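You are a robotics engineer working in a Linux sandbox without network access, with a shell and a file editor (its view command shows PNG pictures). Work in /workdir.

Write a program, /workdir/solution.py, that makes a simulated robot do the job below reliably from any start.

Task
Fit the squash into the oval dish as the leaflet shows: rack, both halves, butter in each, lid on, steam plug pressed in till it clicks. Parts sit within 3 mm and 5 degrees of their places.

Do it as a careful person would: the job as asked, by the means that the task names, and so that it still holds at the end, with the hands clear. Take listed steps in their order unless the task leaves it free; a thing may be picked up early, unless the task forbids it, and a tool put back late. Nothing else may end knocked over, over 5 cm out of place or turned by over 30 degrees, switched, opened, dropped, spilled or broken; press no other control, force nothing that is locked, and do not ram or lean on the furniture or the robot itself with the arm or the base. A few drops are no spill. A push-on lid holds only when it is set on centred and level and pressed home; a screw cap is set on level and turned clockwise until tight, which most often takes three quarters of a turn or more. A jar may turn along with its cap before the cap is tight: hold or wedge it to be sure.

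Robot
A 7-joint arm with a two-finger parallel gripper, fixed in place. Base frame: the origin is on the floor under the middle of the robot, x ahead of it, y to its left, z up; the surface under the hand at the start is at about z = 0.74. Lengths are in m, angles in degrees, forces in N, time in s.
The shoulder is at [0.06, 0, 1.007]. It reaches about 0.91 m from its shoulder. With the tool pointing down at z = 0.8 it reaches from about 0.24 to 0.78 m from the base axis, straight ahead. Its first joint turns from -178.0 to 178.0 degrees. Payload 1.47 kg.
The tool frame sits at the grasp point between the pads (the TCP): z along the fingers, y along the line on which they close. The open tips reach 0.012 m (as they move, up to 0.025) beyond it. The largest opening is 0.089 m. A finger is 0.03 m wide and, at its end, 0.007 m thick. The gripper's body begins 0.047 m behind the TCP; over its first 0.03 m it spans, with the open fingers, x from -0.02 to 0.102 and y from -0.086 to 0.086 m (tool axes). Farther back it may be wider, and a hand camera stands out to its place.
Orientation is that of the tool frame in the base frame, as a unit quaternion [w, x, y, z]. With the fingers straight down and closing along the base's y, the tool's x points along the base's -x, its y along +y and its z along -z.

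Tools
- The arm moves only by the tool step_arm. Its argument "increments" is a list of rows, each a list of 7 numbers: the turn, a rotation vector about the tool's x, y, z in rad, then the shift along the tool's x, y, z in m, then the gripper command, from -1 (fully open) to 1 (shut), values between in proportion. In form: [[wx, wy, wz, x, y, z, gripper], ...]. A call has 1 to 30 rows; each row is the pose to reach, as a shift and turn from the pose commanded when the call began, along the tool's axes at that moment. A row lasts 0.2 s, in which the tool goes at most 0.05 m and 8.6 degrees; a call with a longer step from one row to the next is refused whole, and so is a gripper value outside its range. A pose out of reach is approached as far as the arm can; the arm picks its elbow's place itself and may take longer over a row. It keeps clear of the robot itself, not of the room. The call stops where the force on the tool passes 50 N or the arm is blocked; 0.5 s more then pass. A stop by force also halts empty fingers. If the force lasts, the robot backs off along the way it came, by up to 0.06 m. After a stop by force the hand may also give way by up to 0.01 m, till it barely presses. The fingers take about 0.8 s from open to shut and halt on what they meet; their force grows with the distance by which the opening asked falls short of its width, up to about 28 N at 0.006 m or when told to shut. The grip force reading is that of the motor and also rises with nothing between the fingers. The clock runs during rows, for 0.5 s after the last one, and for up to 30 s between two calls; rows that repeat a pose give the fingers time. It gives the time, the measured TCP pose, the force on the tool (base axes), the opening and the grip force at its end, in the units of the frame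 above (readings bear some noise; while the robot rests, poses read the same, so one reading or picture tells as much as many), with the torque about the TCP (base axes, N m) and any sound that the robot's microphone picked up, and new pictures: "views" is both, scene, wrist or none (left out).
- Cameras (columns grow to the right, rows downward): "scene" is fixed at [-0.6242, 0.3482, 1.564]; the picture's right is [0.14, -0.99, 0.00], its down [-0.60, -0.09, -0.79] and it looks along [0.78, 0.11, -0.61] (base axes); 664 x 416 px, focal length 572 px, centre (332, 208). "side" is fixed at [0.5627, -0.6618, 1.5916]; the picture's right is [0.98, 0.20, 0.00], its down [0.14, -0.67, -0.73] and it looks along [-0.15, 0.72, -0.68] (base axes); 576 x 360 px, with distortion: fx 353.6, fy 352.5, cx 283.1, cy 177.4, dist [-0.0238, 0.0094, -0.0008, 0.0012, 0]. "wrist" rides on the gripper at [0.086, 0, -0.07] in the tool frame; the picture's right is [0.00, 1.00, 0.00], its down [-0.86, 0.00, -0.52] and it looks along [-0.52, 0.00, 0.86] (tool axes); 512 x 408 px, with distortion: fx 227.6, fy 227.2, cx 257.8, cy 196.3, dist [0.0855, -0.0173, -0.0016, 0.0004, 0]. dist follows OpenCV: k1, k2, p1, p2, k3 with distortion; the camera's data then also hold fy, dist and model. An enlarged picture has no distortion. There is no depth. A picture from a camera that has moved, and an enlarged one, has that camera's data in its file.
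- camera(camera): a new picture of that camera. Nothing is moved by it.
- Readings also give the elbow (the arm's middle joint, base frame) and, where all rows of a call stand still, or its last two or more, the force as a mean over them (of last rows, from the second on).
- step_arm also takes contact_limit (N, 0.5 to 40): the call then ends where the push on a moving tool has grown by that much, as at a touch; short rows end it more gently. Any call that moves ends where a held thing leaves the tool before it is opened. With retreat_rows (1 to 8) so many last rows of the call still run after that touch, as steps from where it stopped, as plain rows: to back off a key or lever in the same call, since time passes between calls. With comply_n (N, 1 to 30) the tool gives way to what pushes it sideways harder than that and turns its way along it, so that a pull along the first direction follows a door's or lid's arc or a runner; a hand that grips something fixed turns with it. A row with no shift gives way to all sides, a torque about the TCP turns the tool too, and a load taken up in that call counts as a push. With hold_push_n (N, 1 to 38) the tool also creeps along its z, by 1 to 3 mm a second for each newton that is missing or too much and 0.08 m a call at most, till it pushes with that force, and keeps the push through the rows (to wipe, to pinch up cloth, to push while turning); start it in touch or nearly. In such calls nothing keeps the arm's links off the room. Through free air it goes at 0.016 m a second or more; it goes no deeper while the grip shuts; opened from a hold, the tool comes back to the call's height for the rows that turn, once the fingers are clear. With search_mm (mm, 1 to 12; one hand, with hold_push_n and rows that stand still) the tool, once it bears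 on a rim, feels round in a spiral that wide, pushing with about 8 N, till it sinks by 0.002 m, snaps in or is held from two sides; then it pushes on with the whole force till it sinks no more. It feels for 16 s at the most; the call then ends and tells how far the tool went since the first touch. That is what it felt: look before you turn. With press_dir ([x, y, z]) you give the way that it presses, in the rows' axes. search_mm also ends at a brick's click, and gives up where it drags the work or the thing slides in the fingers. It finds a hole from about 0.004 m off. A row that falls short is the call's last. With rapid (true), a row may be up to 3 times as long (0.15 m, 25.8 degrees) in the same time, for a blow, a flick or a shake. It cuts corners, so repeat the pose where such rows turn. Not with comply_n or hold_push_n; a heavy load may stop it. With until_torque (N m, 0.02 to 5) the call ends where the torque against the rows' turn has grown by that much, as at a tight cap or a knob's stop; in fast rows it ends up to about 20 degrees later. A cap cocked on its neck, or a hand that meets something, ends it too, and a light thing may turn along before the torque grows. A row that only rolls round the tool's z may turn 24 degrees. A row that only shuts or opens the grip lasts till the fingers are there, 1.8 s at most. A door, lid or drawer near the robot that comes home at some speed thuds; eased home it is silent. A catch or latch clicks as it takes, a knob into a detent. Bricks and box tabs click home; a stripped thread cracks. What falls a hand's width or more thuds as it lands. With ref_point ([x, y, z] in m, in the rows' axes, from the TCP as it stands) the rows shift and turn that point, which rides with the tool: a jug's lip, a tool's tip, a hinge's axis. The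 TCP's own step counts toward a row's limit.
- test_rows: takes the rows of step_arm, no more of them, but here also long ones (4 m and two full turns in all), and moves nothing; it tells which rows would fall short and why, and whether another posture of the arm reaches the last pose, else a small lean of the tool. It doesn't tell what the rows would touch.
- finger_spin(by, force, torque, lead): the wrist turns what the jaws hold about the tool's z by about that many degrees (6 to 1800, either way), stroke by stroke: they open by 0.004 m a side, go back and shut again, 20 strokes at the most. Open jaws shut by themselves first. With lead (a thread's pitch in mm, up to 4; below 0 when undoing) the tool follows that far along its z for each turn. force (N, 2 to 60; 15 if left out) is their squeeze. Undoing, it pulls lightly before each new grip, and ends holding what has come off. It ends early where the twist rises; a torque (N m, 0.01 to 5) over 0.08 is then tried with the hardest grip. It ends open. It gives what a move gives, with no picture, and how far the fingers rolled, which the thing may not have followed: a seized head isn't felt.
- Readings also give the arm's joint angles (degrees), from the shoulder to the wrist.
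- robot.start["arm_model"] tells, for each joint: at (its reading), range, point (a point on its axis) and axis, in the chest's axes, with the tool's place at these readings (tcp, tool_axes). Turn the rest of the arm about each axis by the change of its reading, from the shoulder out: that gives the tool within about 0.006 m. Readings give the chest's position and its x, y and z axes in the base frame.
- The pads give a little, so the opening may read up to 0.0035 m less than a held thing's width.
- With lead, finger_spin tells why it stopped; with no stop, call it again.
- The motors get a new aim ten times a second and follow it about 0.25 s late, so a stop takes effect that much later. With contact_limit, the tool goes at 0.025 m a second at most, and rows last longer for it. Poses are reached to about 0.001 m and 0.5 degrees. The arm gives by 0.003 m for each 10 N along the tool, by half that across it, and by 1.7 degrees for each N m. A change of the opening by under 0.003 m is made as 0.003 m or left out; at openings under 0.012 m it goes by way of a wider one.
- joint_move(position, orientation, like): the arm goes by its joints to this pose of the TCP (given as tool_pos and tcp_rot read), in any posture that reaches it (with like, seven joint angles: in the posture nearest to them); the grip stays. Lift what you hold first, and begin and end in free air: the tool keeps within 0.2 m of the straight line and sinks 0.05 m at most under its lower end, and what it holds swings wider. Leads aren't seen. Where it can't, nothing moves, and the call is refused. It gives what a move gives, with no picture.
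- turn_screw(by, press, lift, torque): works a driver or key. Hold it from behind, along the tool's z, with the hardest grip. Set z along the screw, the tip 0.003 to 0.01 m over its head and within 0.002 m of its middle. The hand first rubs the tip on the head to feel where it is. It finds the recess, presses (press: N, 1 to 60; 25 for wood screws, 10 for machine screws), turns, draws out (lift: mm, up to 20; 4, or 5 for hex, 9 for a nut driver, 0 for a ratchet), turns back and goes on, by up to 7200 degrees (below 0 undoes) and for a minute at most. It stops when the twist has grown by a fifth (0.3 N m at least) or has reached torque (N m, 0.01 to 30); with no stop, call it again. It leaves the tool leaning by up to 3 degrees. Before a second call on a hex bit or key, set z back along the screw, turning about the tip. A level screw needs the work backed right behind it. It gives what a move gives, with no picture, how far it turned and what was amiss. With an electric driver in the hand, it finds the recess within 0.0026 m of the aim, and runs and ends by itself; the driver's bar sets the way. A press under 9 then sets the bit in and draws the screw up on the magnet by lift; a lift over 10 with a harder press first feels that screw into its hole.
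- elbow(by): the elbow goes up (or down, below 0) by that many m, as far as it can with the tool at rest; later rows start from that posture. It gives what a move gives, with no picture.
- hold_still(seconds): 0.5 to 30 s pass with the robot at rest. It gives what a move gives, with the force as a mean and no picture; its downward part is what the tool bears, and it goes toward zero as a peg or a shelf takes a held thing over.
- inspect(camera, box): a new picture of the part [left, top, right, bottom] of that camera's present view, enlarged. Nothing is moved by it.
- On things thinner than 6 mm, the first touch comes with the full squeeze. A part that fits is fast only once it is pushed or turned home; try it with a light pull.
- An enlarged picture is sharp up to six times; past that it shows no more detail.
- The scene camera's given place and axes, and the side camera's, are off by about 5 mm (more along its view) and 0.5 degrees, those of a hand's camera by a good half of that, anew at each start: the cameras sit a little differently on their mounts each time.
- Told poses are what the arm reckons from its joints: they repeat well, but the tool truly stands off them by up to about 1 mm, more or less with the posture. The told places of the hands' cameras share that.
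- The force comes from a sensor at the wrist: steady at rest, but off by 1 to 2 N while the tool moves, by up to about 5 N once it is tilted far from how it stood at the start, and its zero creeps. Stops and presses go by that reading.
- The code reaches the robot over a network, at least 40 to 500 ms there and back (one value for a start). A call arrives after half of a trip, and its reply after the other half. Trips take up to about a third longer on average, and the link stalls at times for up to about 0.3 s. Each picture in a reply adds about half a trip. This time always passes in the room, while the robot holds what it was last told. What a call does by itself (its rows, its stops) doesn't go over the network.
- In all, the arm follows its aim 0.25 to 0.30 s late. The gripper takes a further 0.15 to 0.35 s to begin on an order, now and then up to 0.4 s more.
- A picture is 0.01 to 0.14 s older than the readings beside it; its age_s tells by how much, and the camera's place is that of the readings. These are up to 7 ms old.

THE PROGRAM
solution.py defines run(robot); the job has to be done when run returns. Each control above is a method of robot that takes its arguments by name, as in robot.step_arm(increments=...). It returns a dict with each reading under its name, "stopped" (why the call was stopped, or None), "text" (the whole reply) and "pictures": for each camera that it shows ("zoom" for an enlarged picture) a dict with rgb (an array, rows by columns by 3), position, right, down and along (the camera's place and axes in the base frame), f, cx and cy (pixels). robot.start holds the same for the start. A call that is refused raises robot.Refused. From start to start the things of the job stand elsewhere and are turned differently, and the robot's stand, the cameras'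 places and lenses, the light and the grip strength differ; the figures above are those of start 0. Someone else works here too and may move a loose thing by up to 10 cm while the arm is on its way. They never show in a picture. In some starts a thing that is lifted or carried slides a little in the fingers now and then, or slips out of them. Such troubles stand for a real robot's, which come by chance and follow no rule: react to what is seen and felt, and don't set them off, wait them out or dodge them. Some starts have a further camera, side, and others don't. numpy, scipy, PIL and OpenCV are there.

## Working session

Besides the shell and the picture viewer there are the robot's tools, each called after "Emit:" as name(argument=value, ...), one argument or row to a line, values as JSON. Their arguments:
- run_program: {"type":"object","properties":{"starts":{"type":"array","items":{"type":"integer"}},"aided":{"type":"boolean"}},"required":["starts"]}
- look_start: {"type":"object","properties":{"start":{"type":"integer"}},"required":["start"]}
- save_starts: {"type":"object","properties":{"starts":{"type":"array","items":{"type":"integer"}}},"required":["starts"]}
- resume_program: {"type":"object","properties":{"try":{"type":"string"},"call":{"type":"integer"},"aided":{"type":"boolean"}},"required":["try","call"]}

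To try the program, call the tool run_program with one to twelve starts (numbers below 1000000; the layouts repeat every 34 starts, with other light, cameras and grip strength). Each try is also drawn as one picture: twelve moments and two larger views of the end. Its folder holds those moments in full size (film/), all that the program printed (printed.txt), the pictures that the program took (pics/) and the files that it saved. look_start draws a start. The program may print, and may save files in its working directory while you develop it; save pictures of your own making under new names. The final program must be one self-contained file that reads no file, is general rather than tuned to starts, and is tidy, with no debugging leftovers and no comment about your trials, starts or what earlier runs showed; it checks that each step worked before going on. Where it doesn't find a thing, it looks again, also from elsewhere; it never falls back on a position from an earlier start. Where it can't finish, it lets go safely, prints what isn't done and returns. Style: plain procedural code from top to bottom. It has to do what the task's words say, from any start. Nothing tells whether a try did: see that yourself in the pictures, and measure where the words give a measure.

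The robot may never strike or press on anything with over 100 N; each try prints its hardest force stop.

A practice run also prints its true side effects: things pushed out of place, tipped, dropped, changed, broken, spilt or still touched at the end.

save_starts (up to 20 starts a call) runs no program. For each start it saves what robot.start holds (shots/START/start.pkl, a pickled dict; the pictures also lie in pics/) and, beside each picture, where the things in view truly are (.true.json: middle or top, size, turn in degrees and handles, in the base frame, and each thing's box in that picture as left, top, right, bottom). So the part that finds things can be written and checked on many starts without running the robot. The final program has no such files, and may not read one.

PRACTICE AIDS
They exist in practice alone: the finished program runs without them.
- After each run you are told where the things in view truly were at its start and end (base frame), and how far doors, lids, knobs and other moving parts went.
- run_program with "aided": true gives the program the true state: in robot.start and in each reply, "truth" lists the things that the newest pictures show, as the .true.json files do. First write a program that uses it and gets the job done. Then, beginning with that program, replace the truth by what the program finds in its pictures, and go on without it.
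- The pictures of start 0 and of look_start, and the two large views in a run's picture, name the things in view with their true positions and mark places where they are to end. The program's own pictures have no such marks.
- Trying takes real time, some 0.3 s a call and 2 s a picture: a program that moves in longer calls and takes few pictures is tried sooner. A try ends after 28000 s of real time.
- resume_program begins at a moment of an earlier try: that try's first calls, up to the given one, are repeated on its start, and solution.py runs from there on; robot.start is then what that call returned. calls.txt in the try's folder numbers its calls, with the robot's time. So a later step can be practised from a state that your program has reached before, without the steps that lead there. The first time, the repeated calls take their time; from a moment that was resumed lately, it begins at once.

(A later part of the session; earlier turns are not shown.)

View /tmp/sheets/227.png

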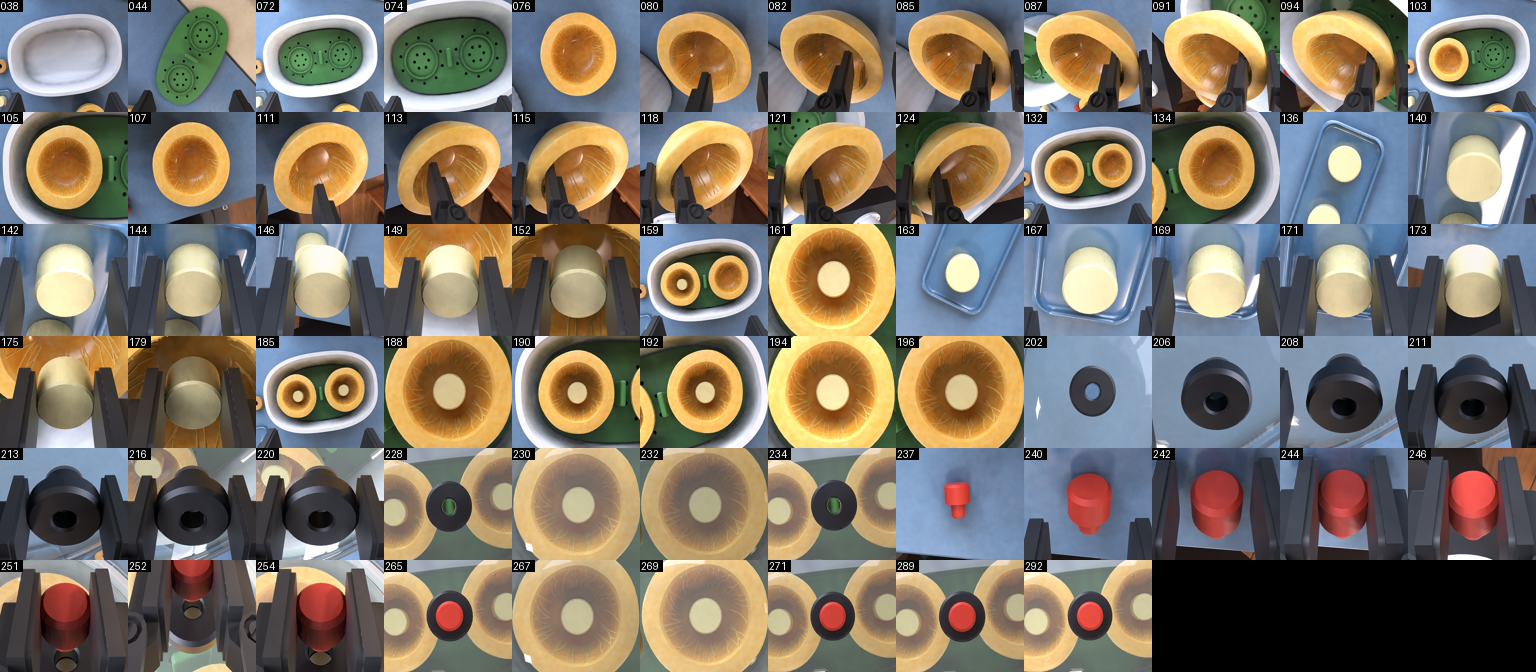

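View /tmp/sheets/226.png

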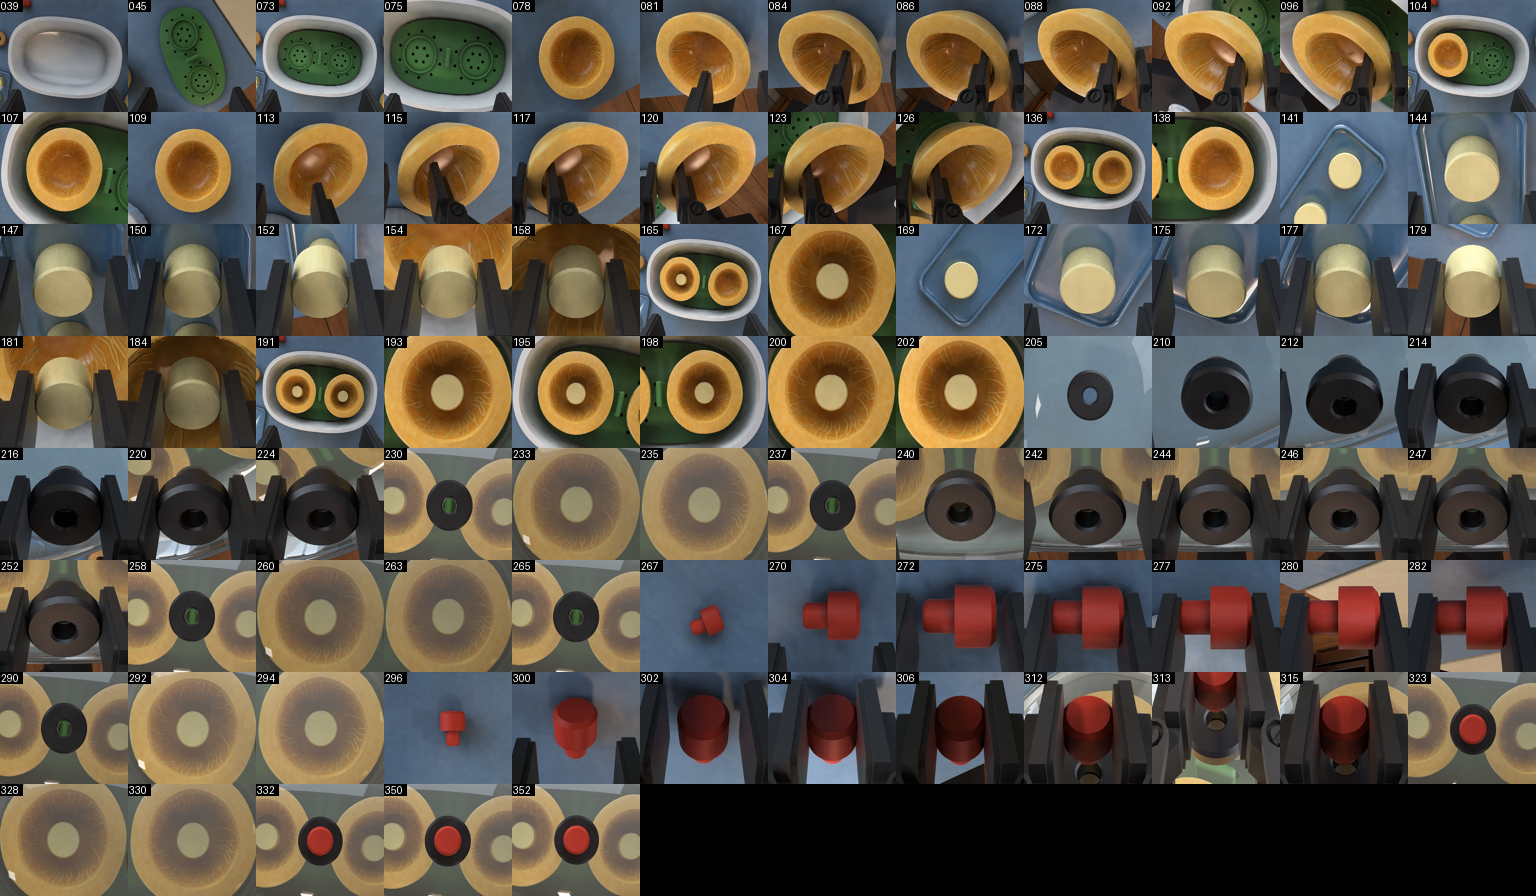

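View /tmp/sheets/228.png

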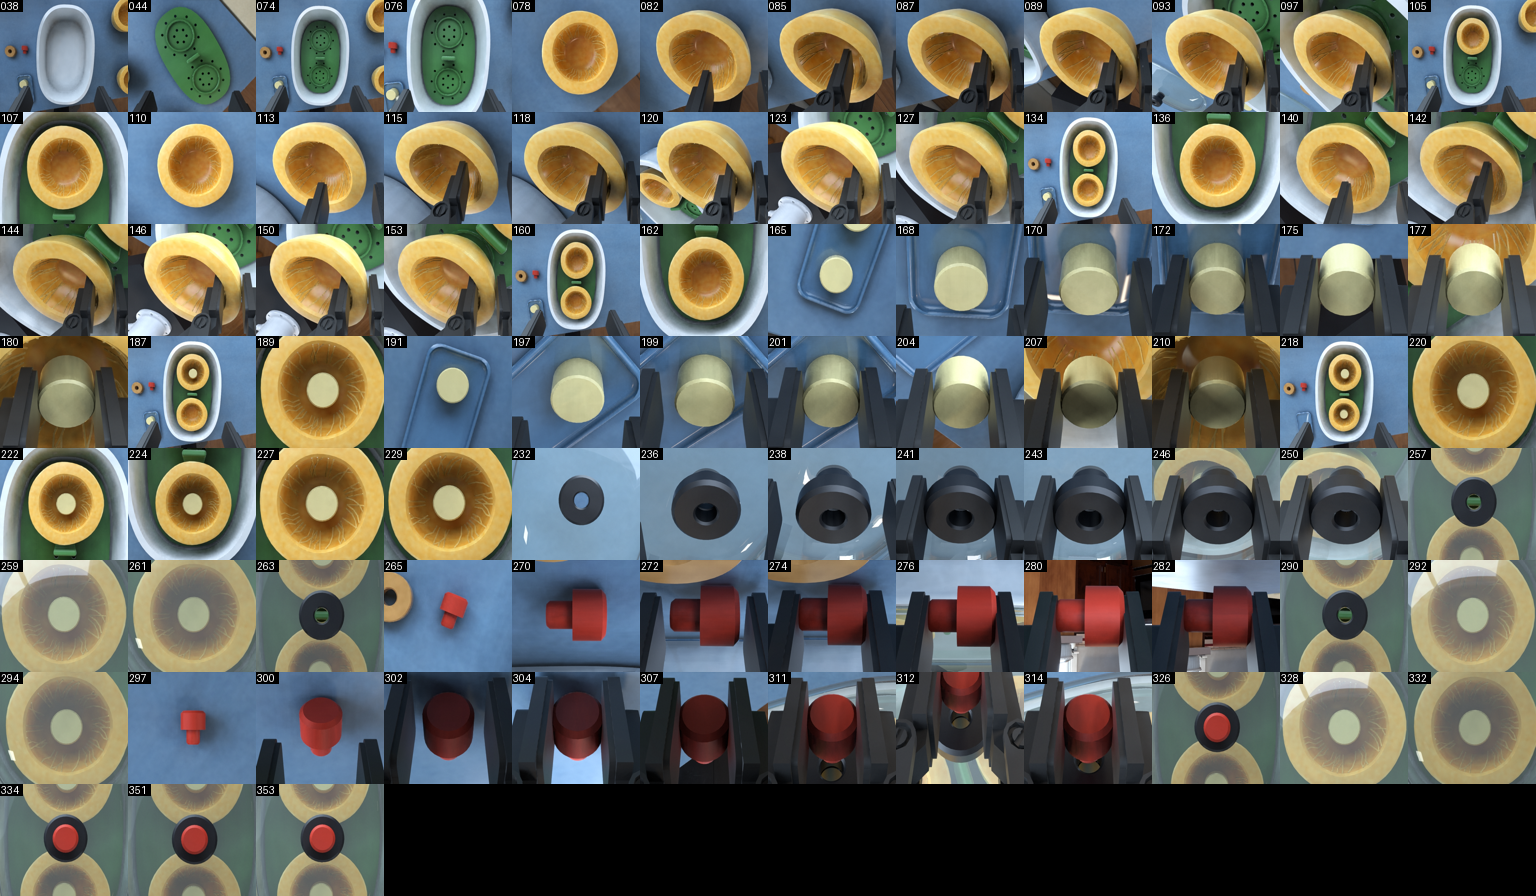

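View /tmp/sheets/230.png

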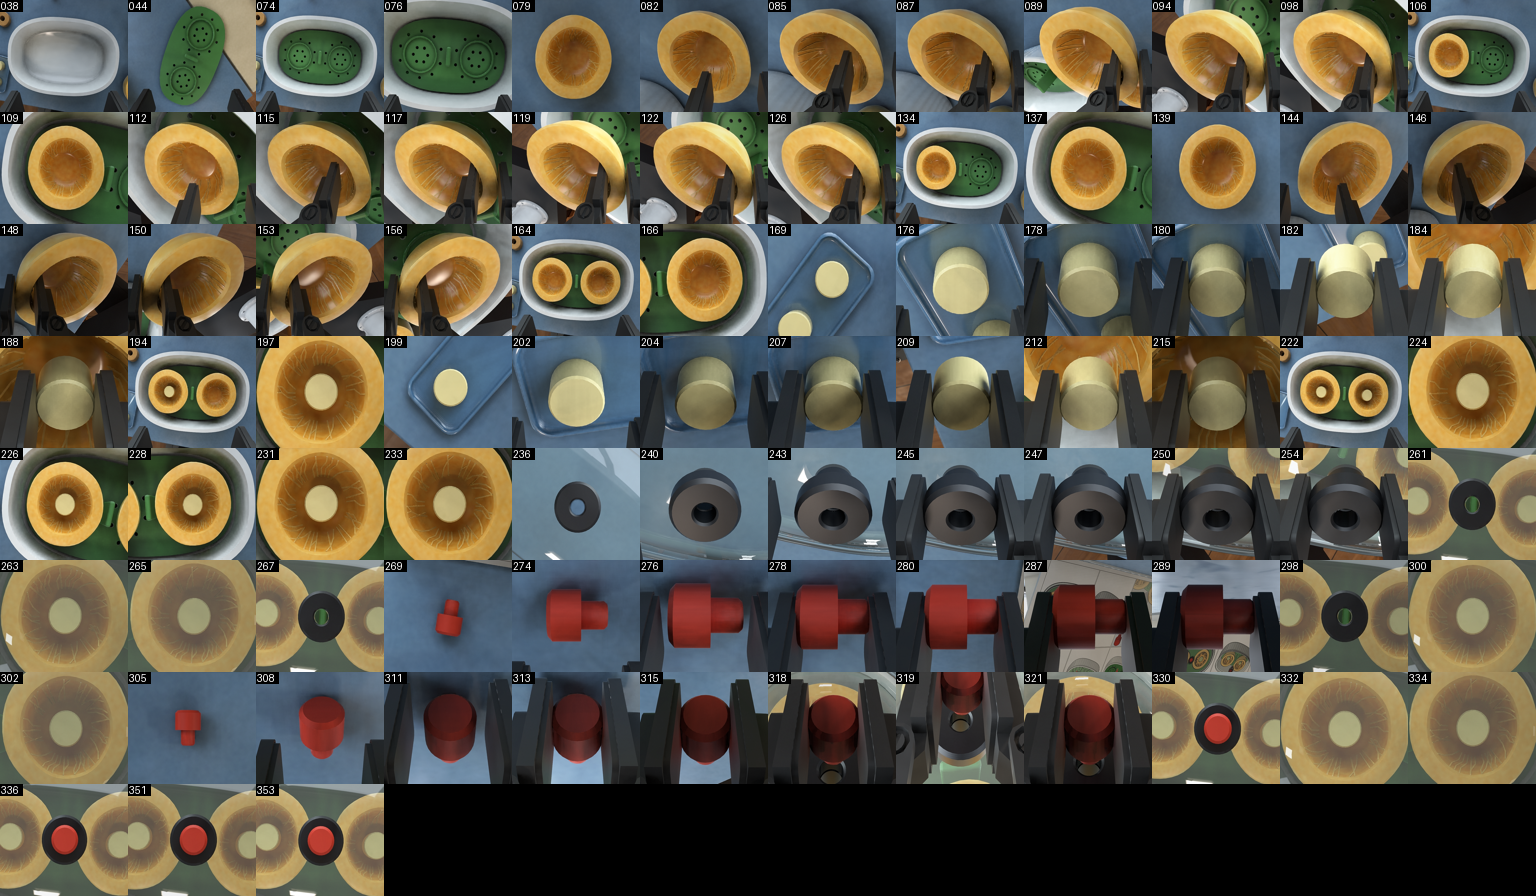

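View /tmp/sheets/232.png

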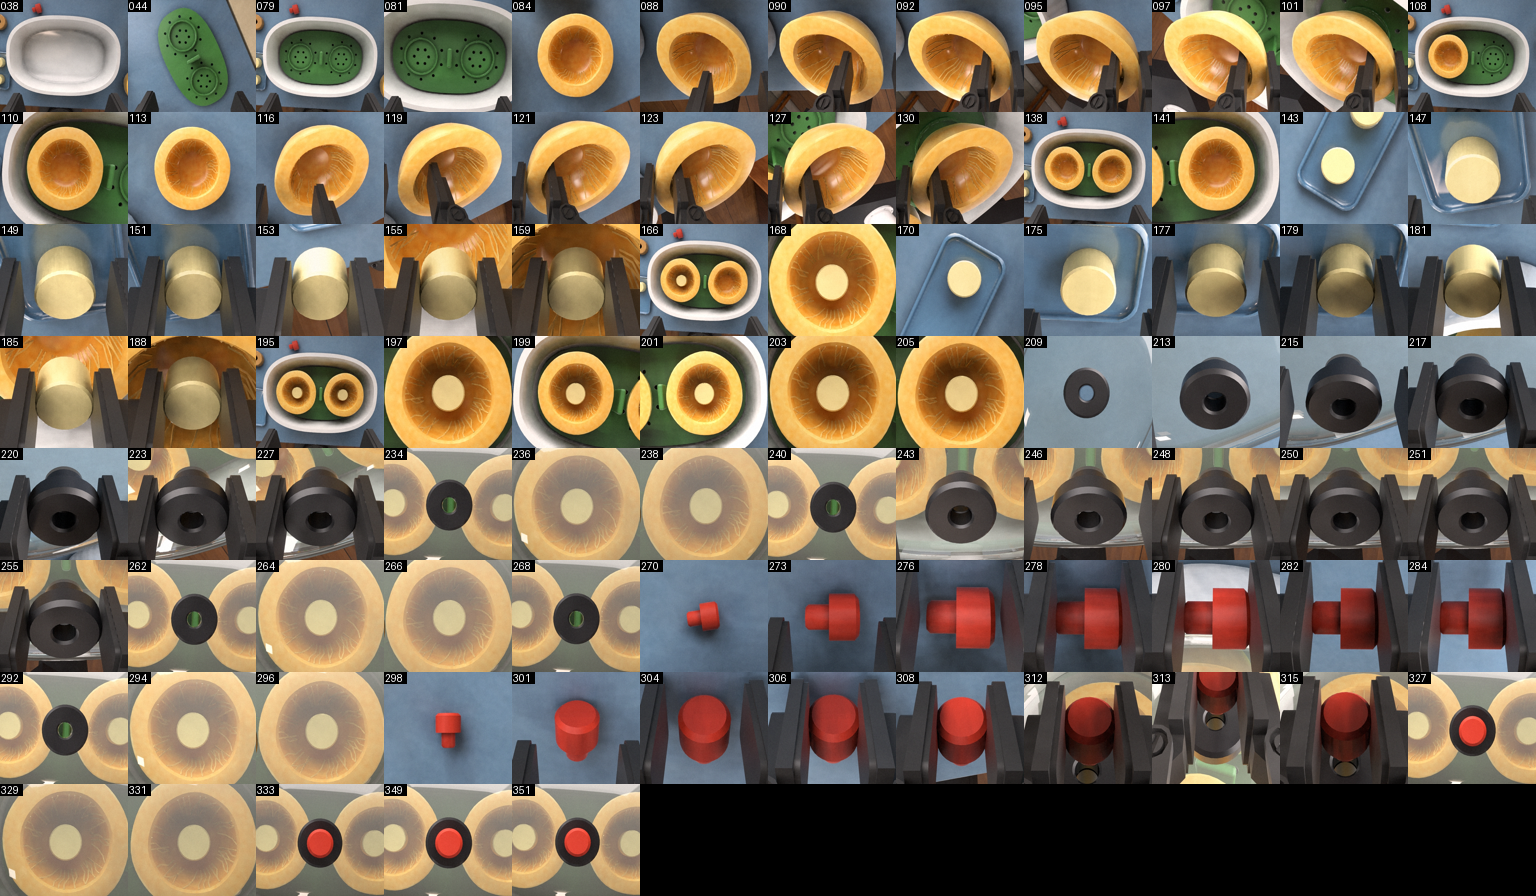

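View /tmp/sheets/235.png

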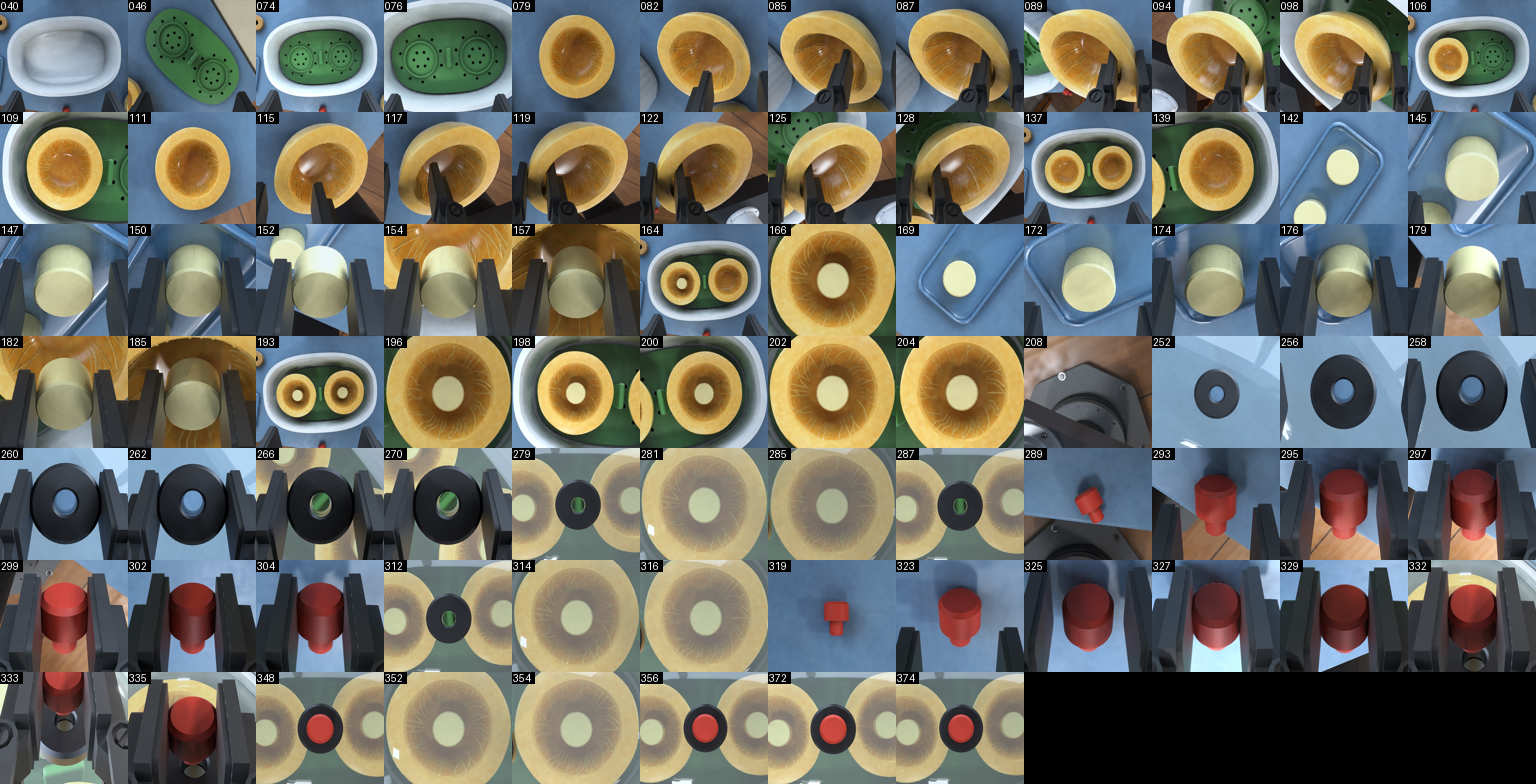

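View /tmp/sheets/224.png

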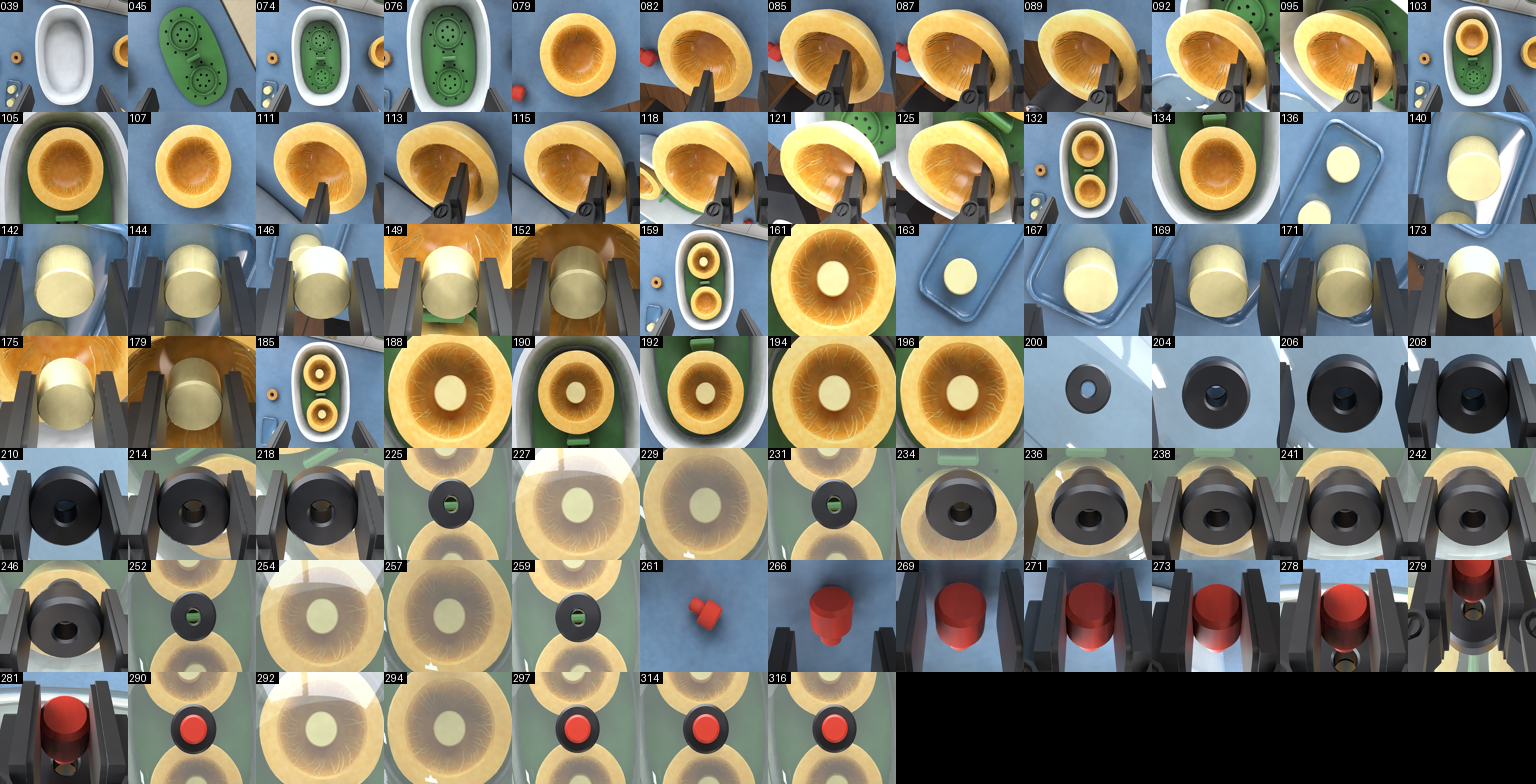

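View /tmp/sheets/225.png

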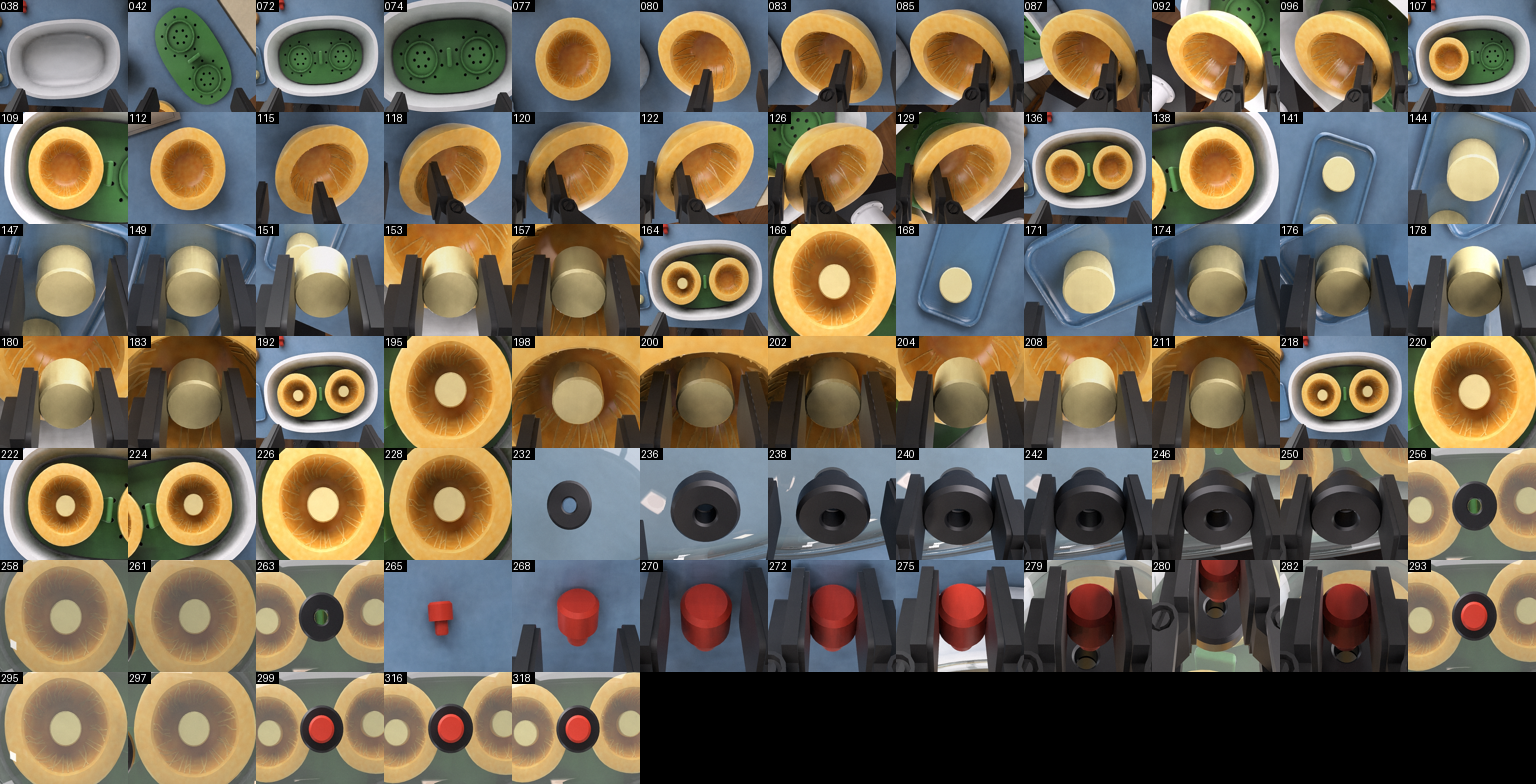

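View /tmp/sheets/229.png

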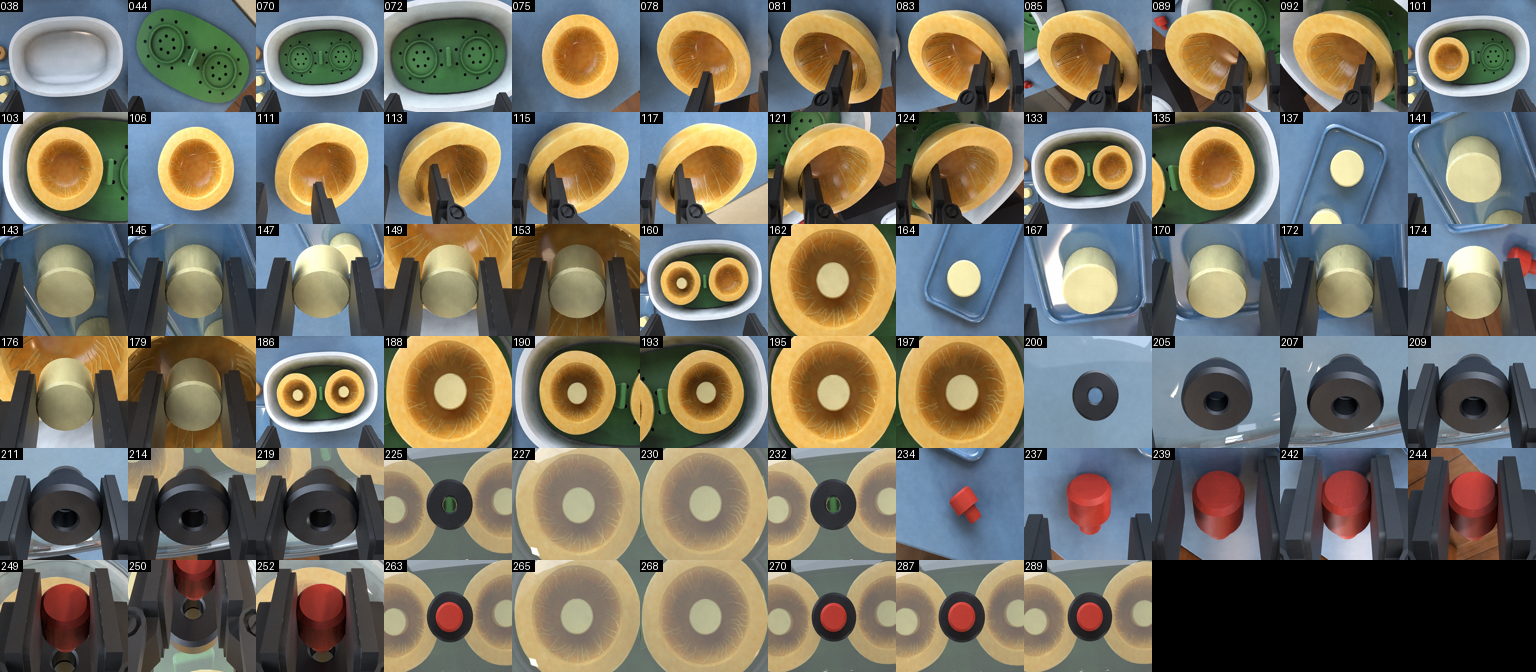

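View /tmp/sheets/231.png

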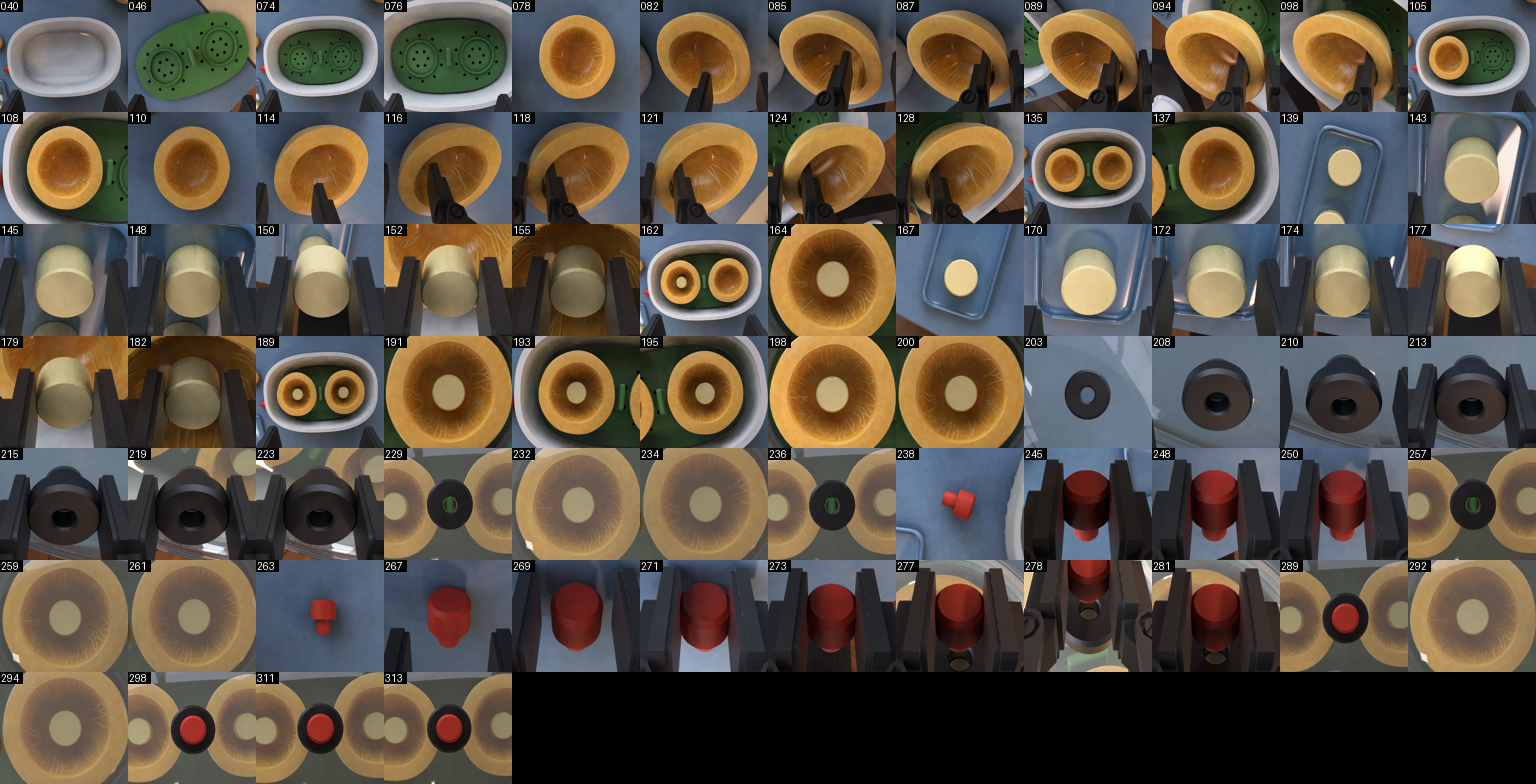

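View /tmp/sheets/233.png

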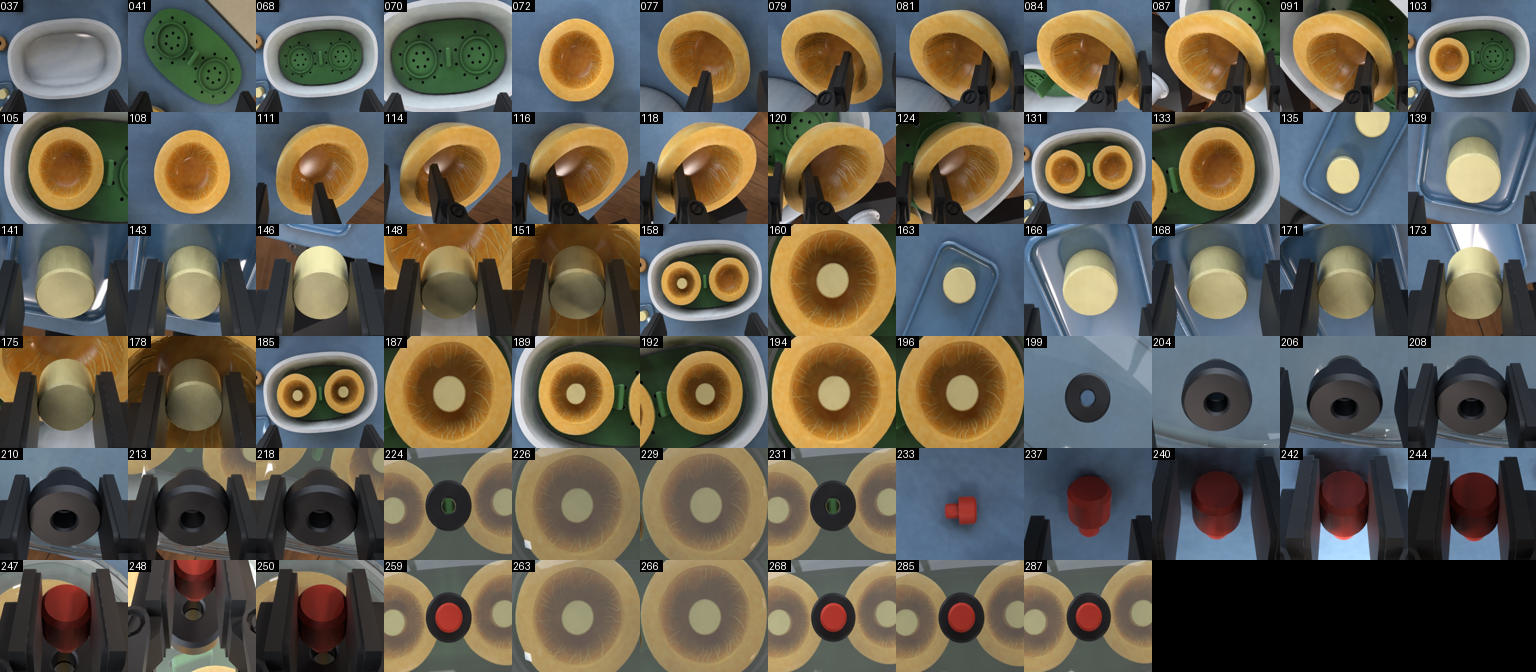

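View /tmp/sheets/234.png

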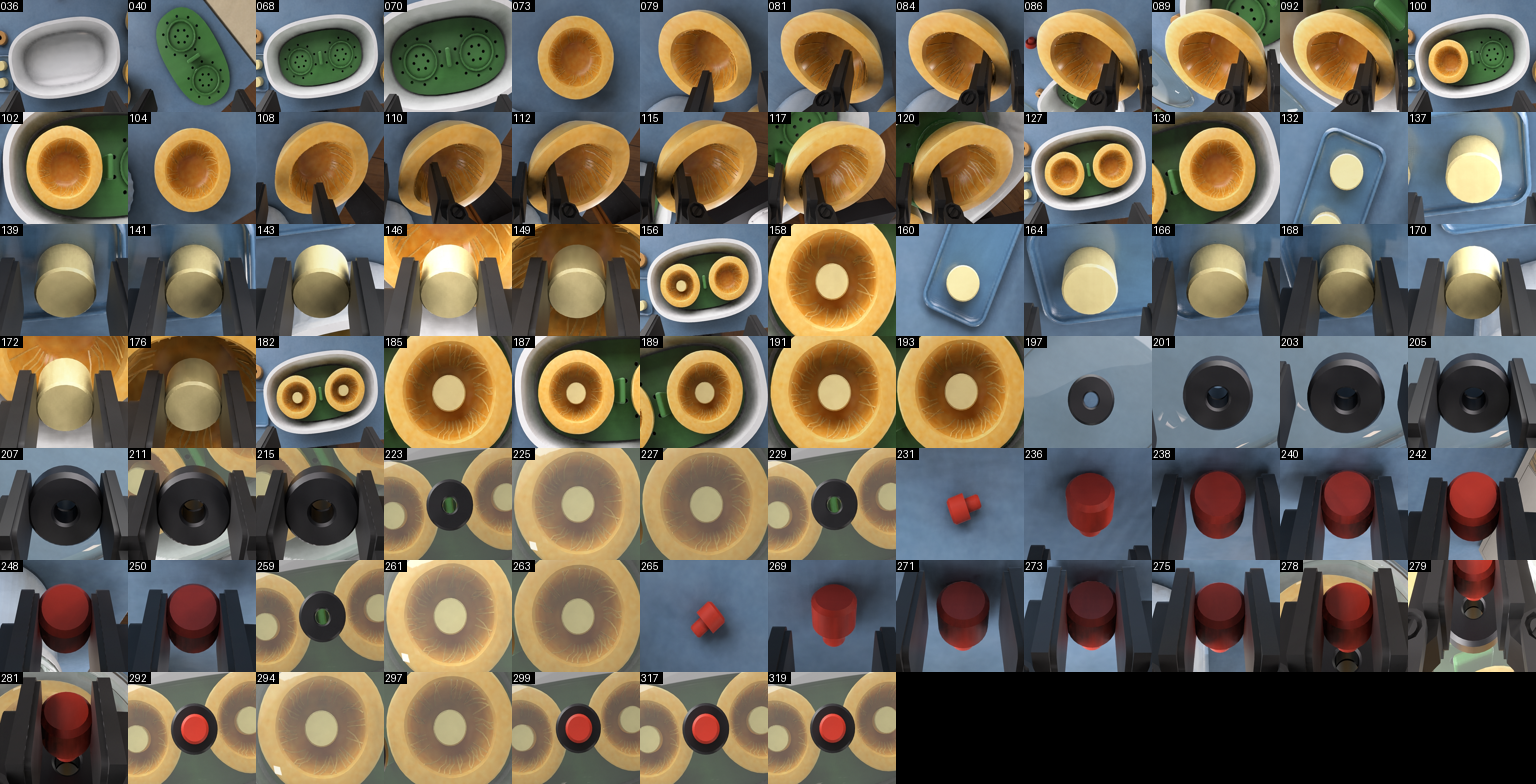

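```bash
cd /workdir && md5sum solution.py runs/026_start*/solution.py | awk '{print $1}' | sort | uniq -c && python3 -c "import ast; ast.parse(open('solution.py').read()); print('parses')"
```

```text
     13 0a3455744f3cbeb2b23c465c876f97f3
parses
```

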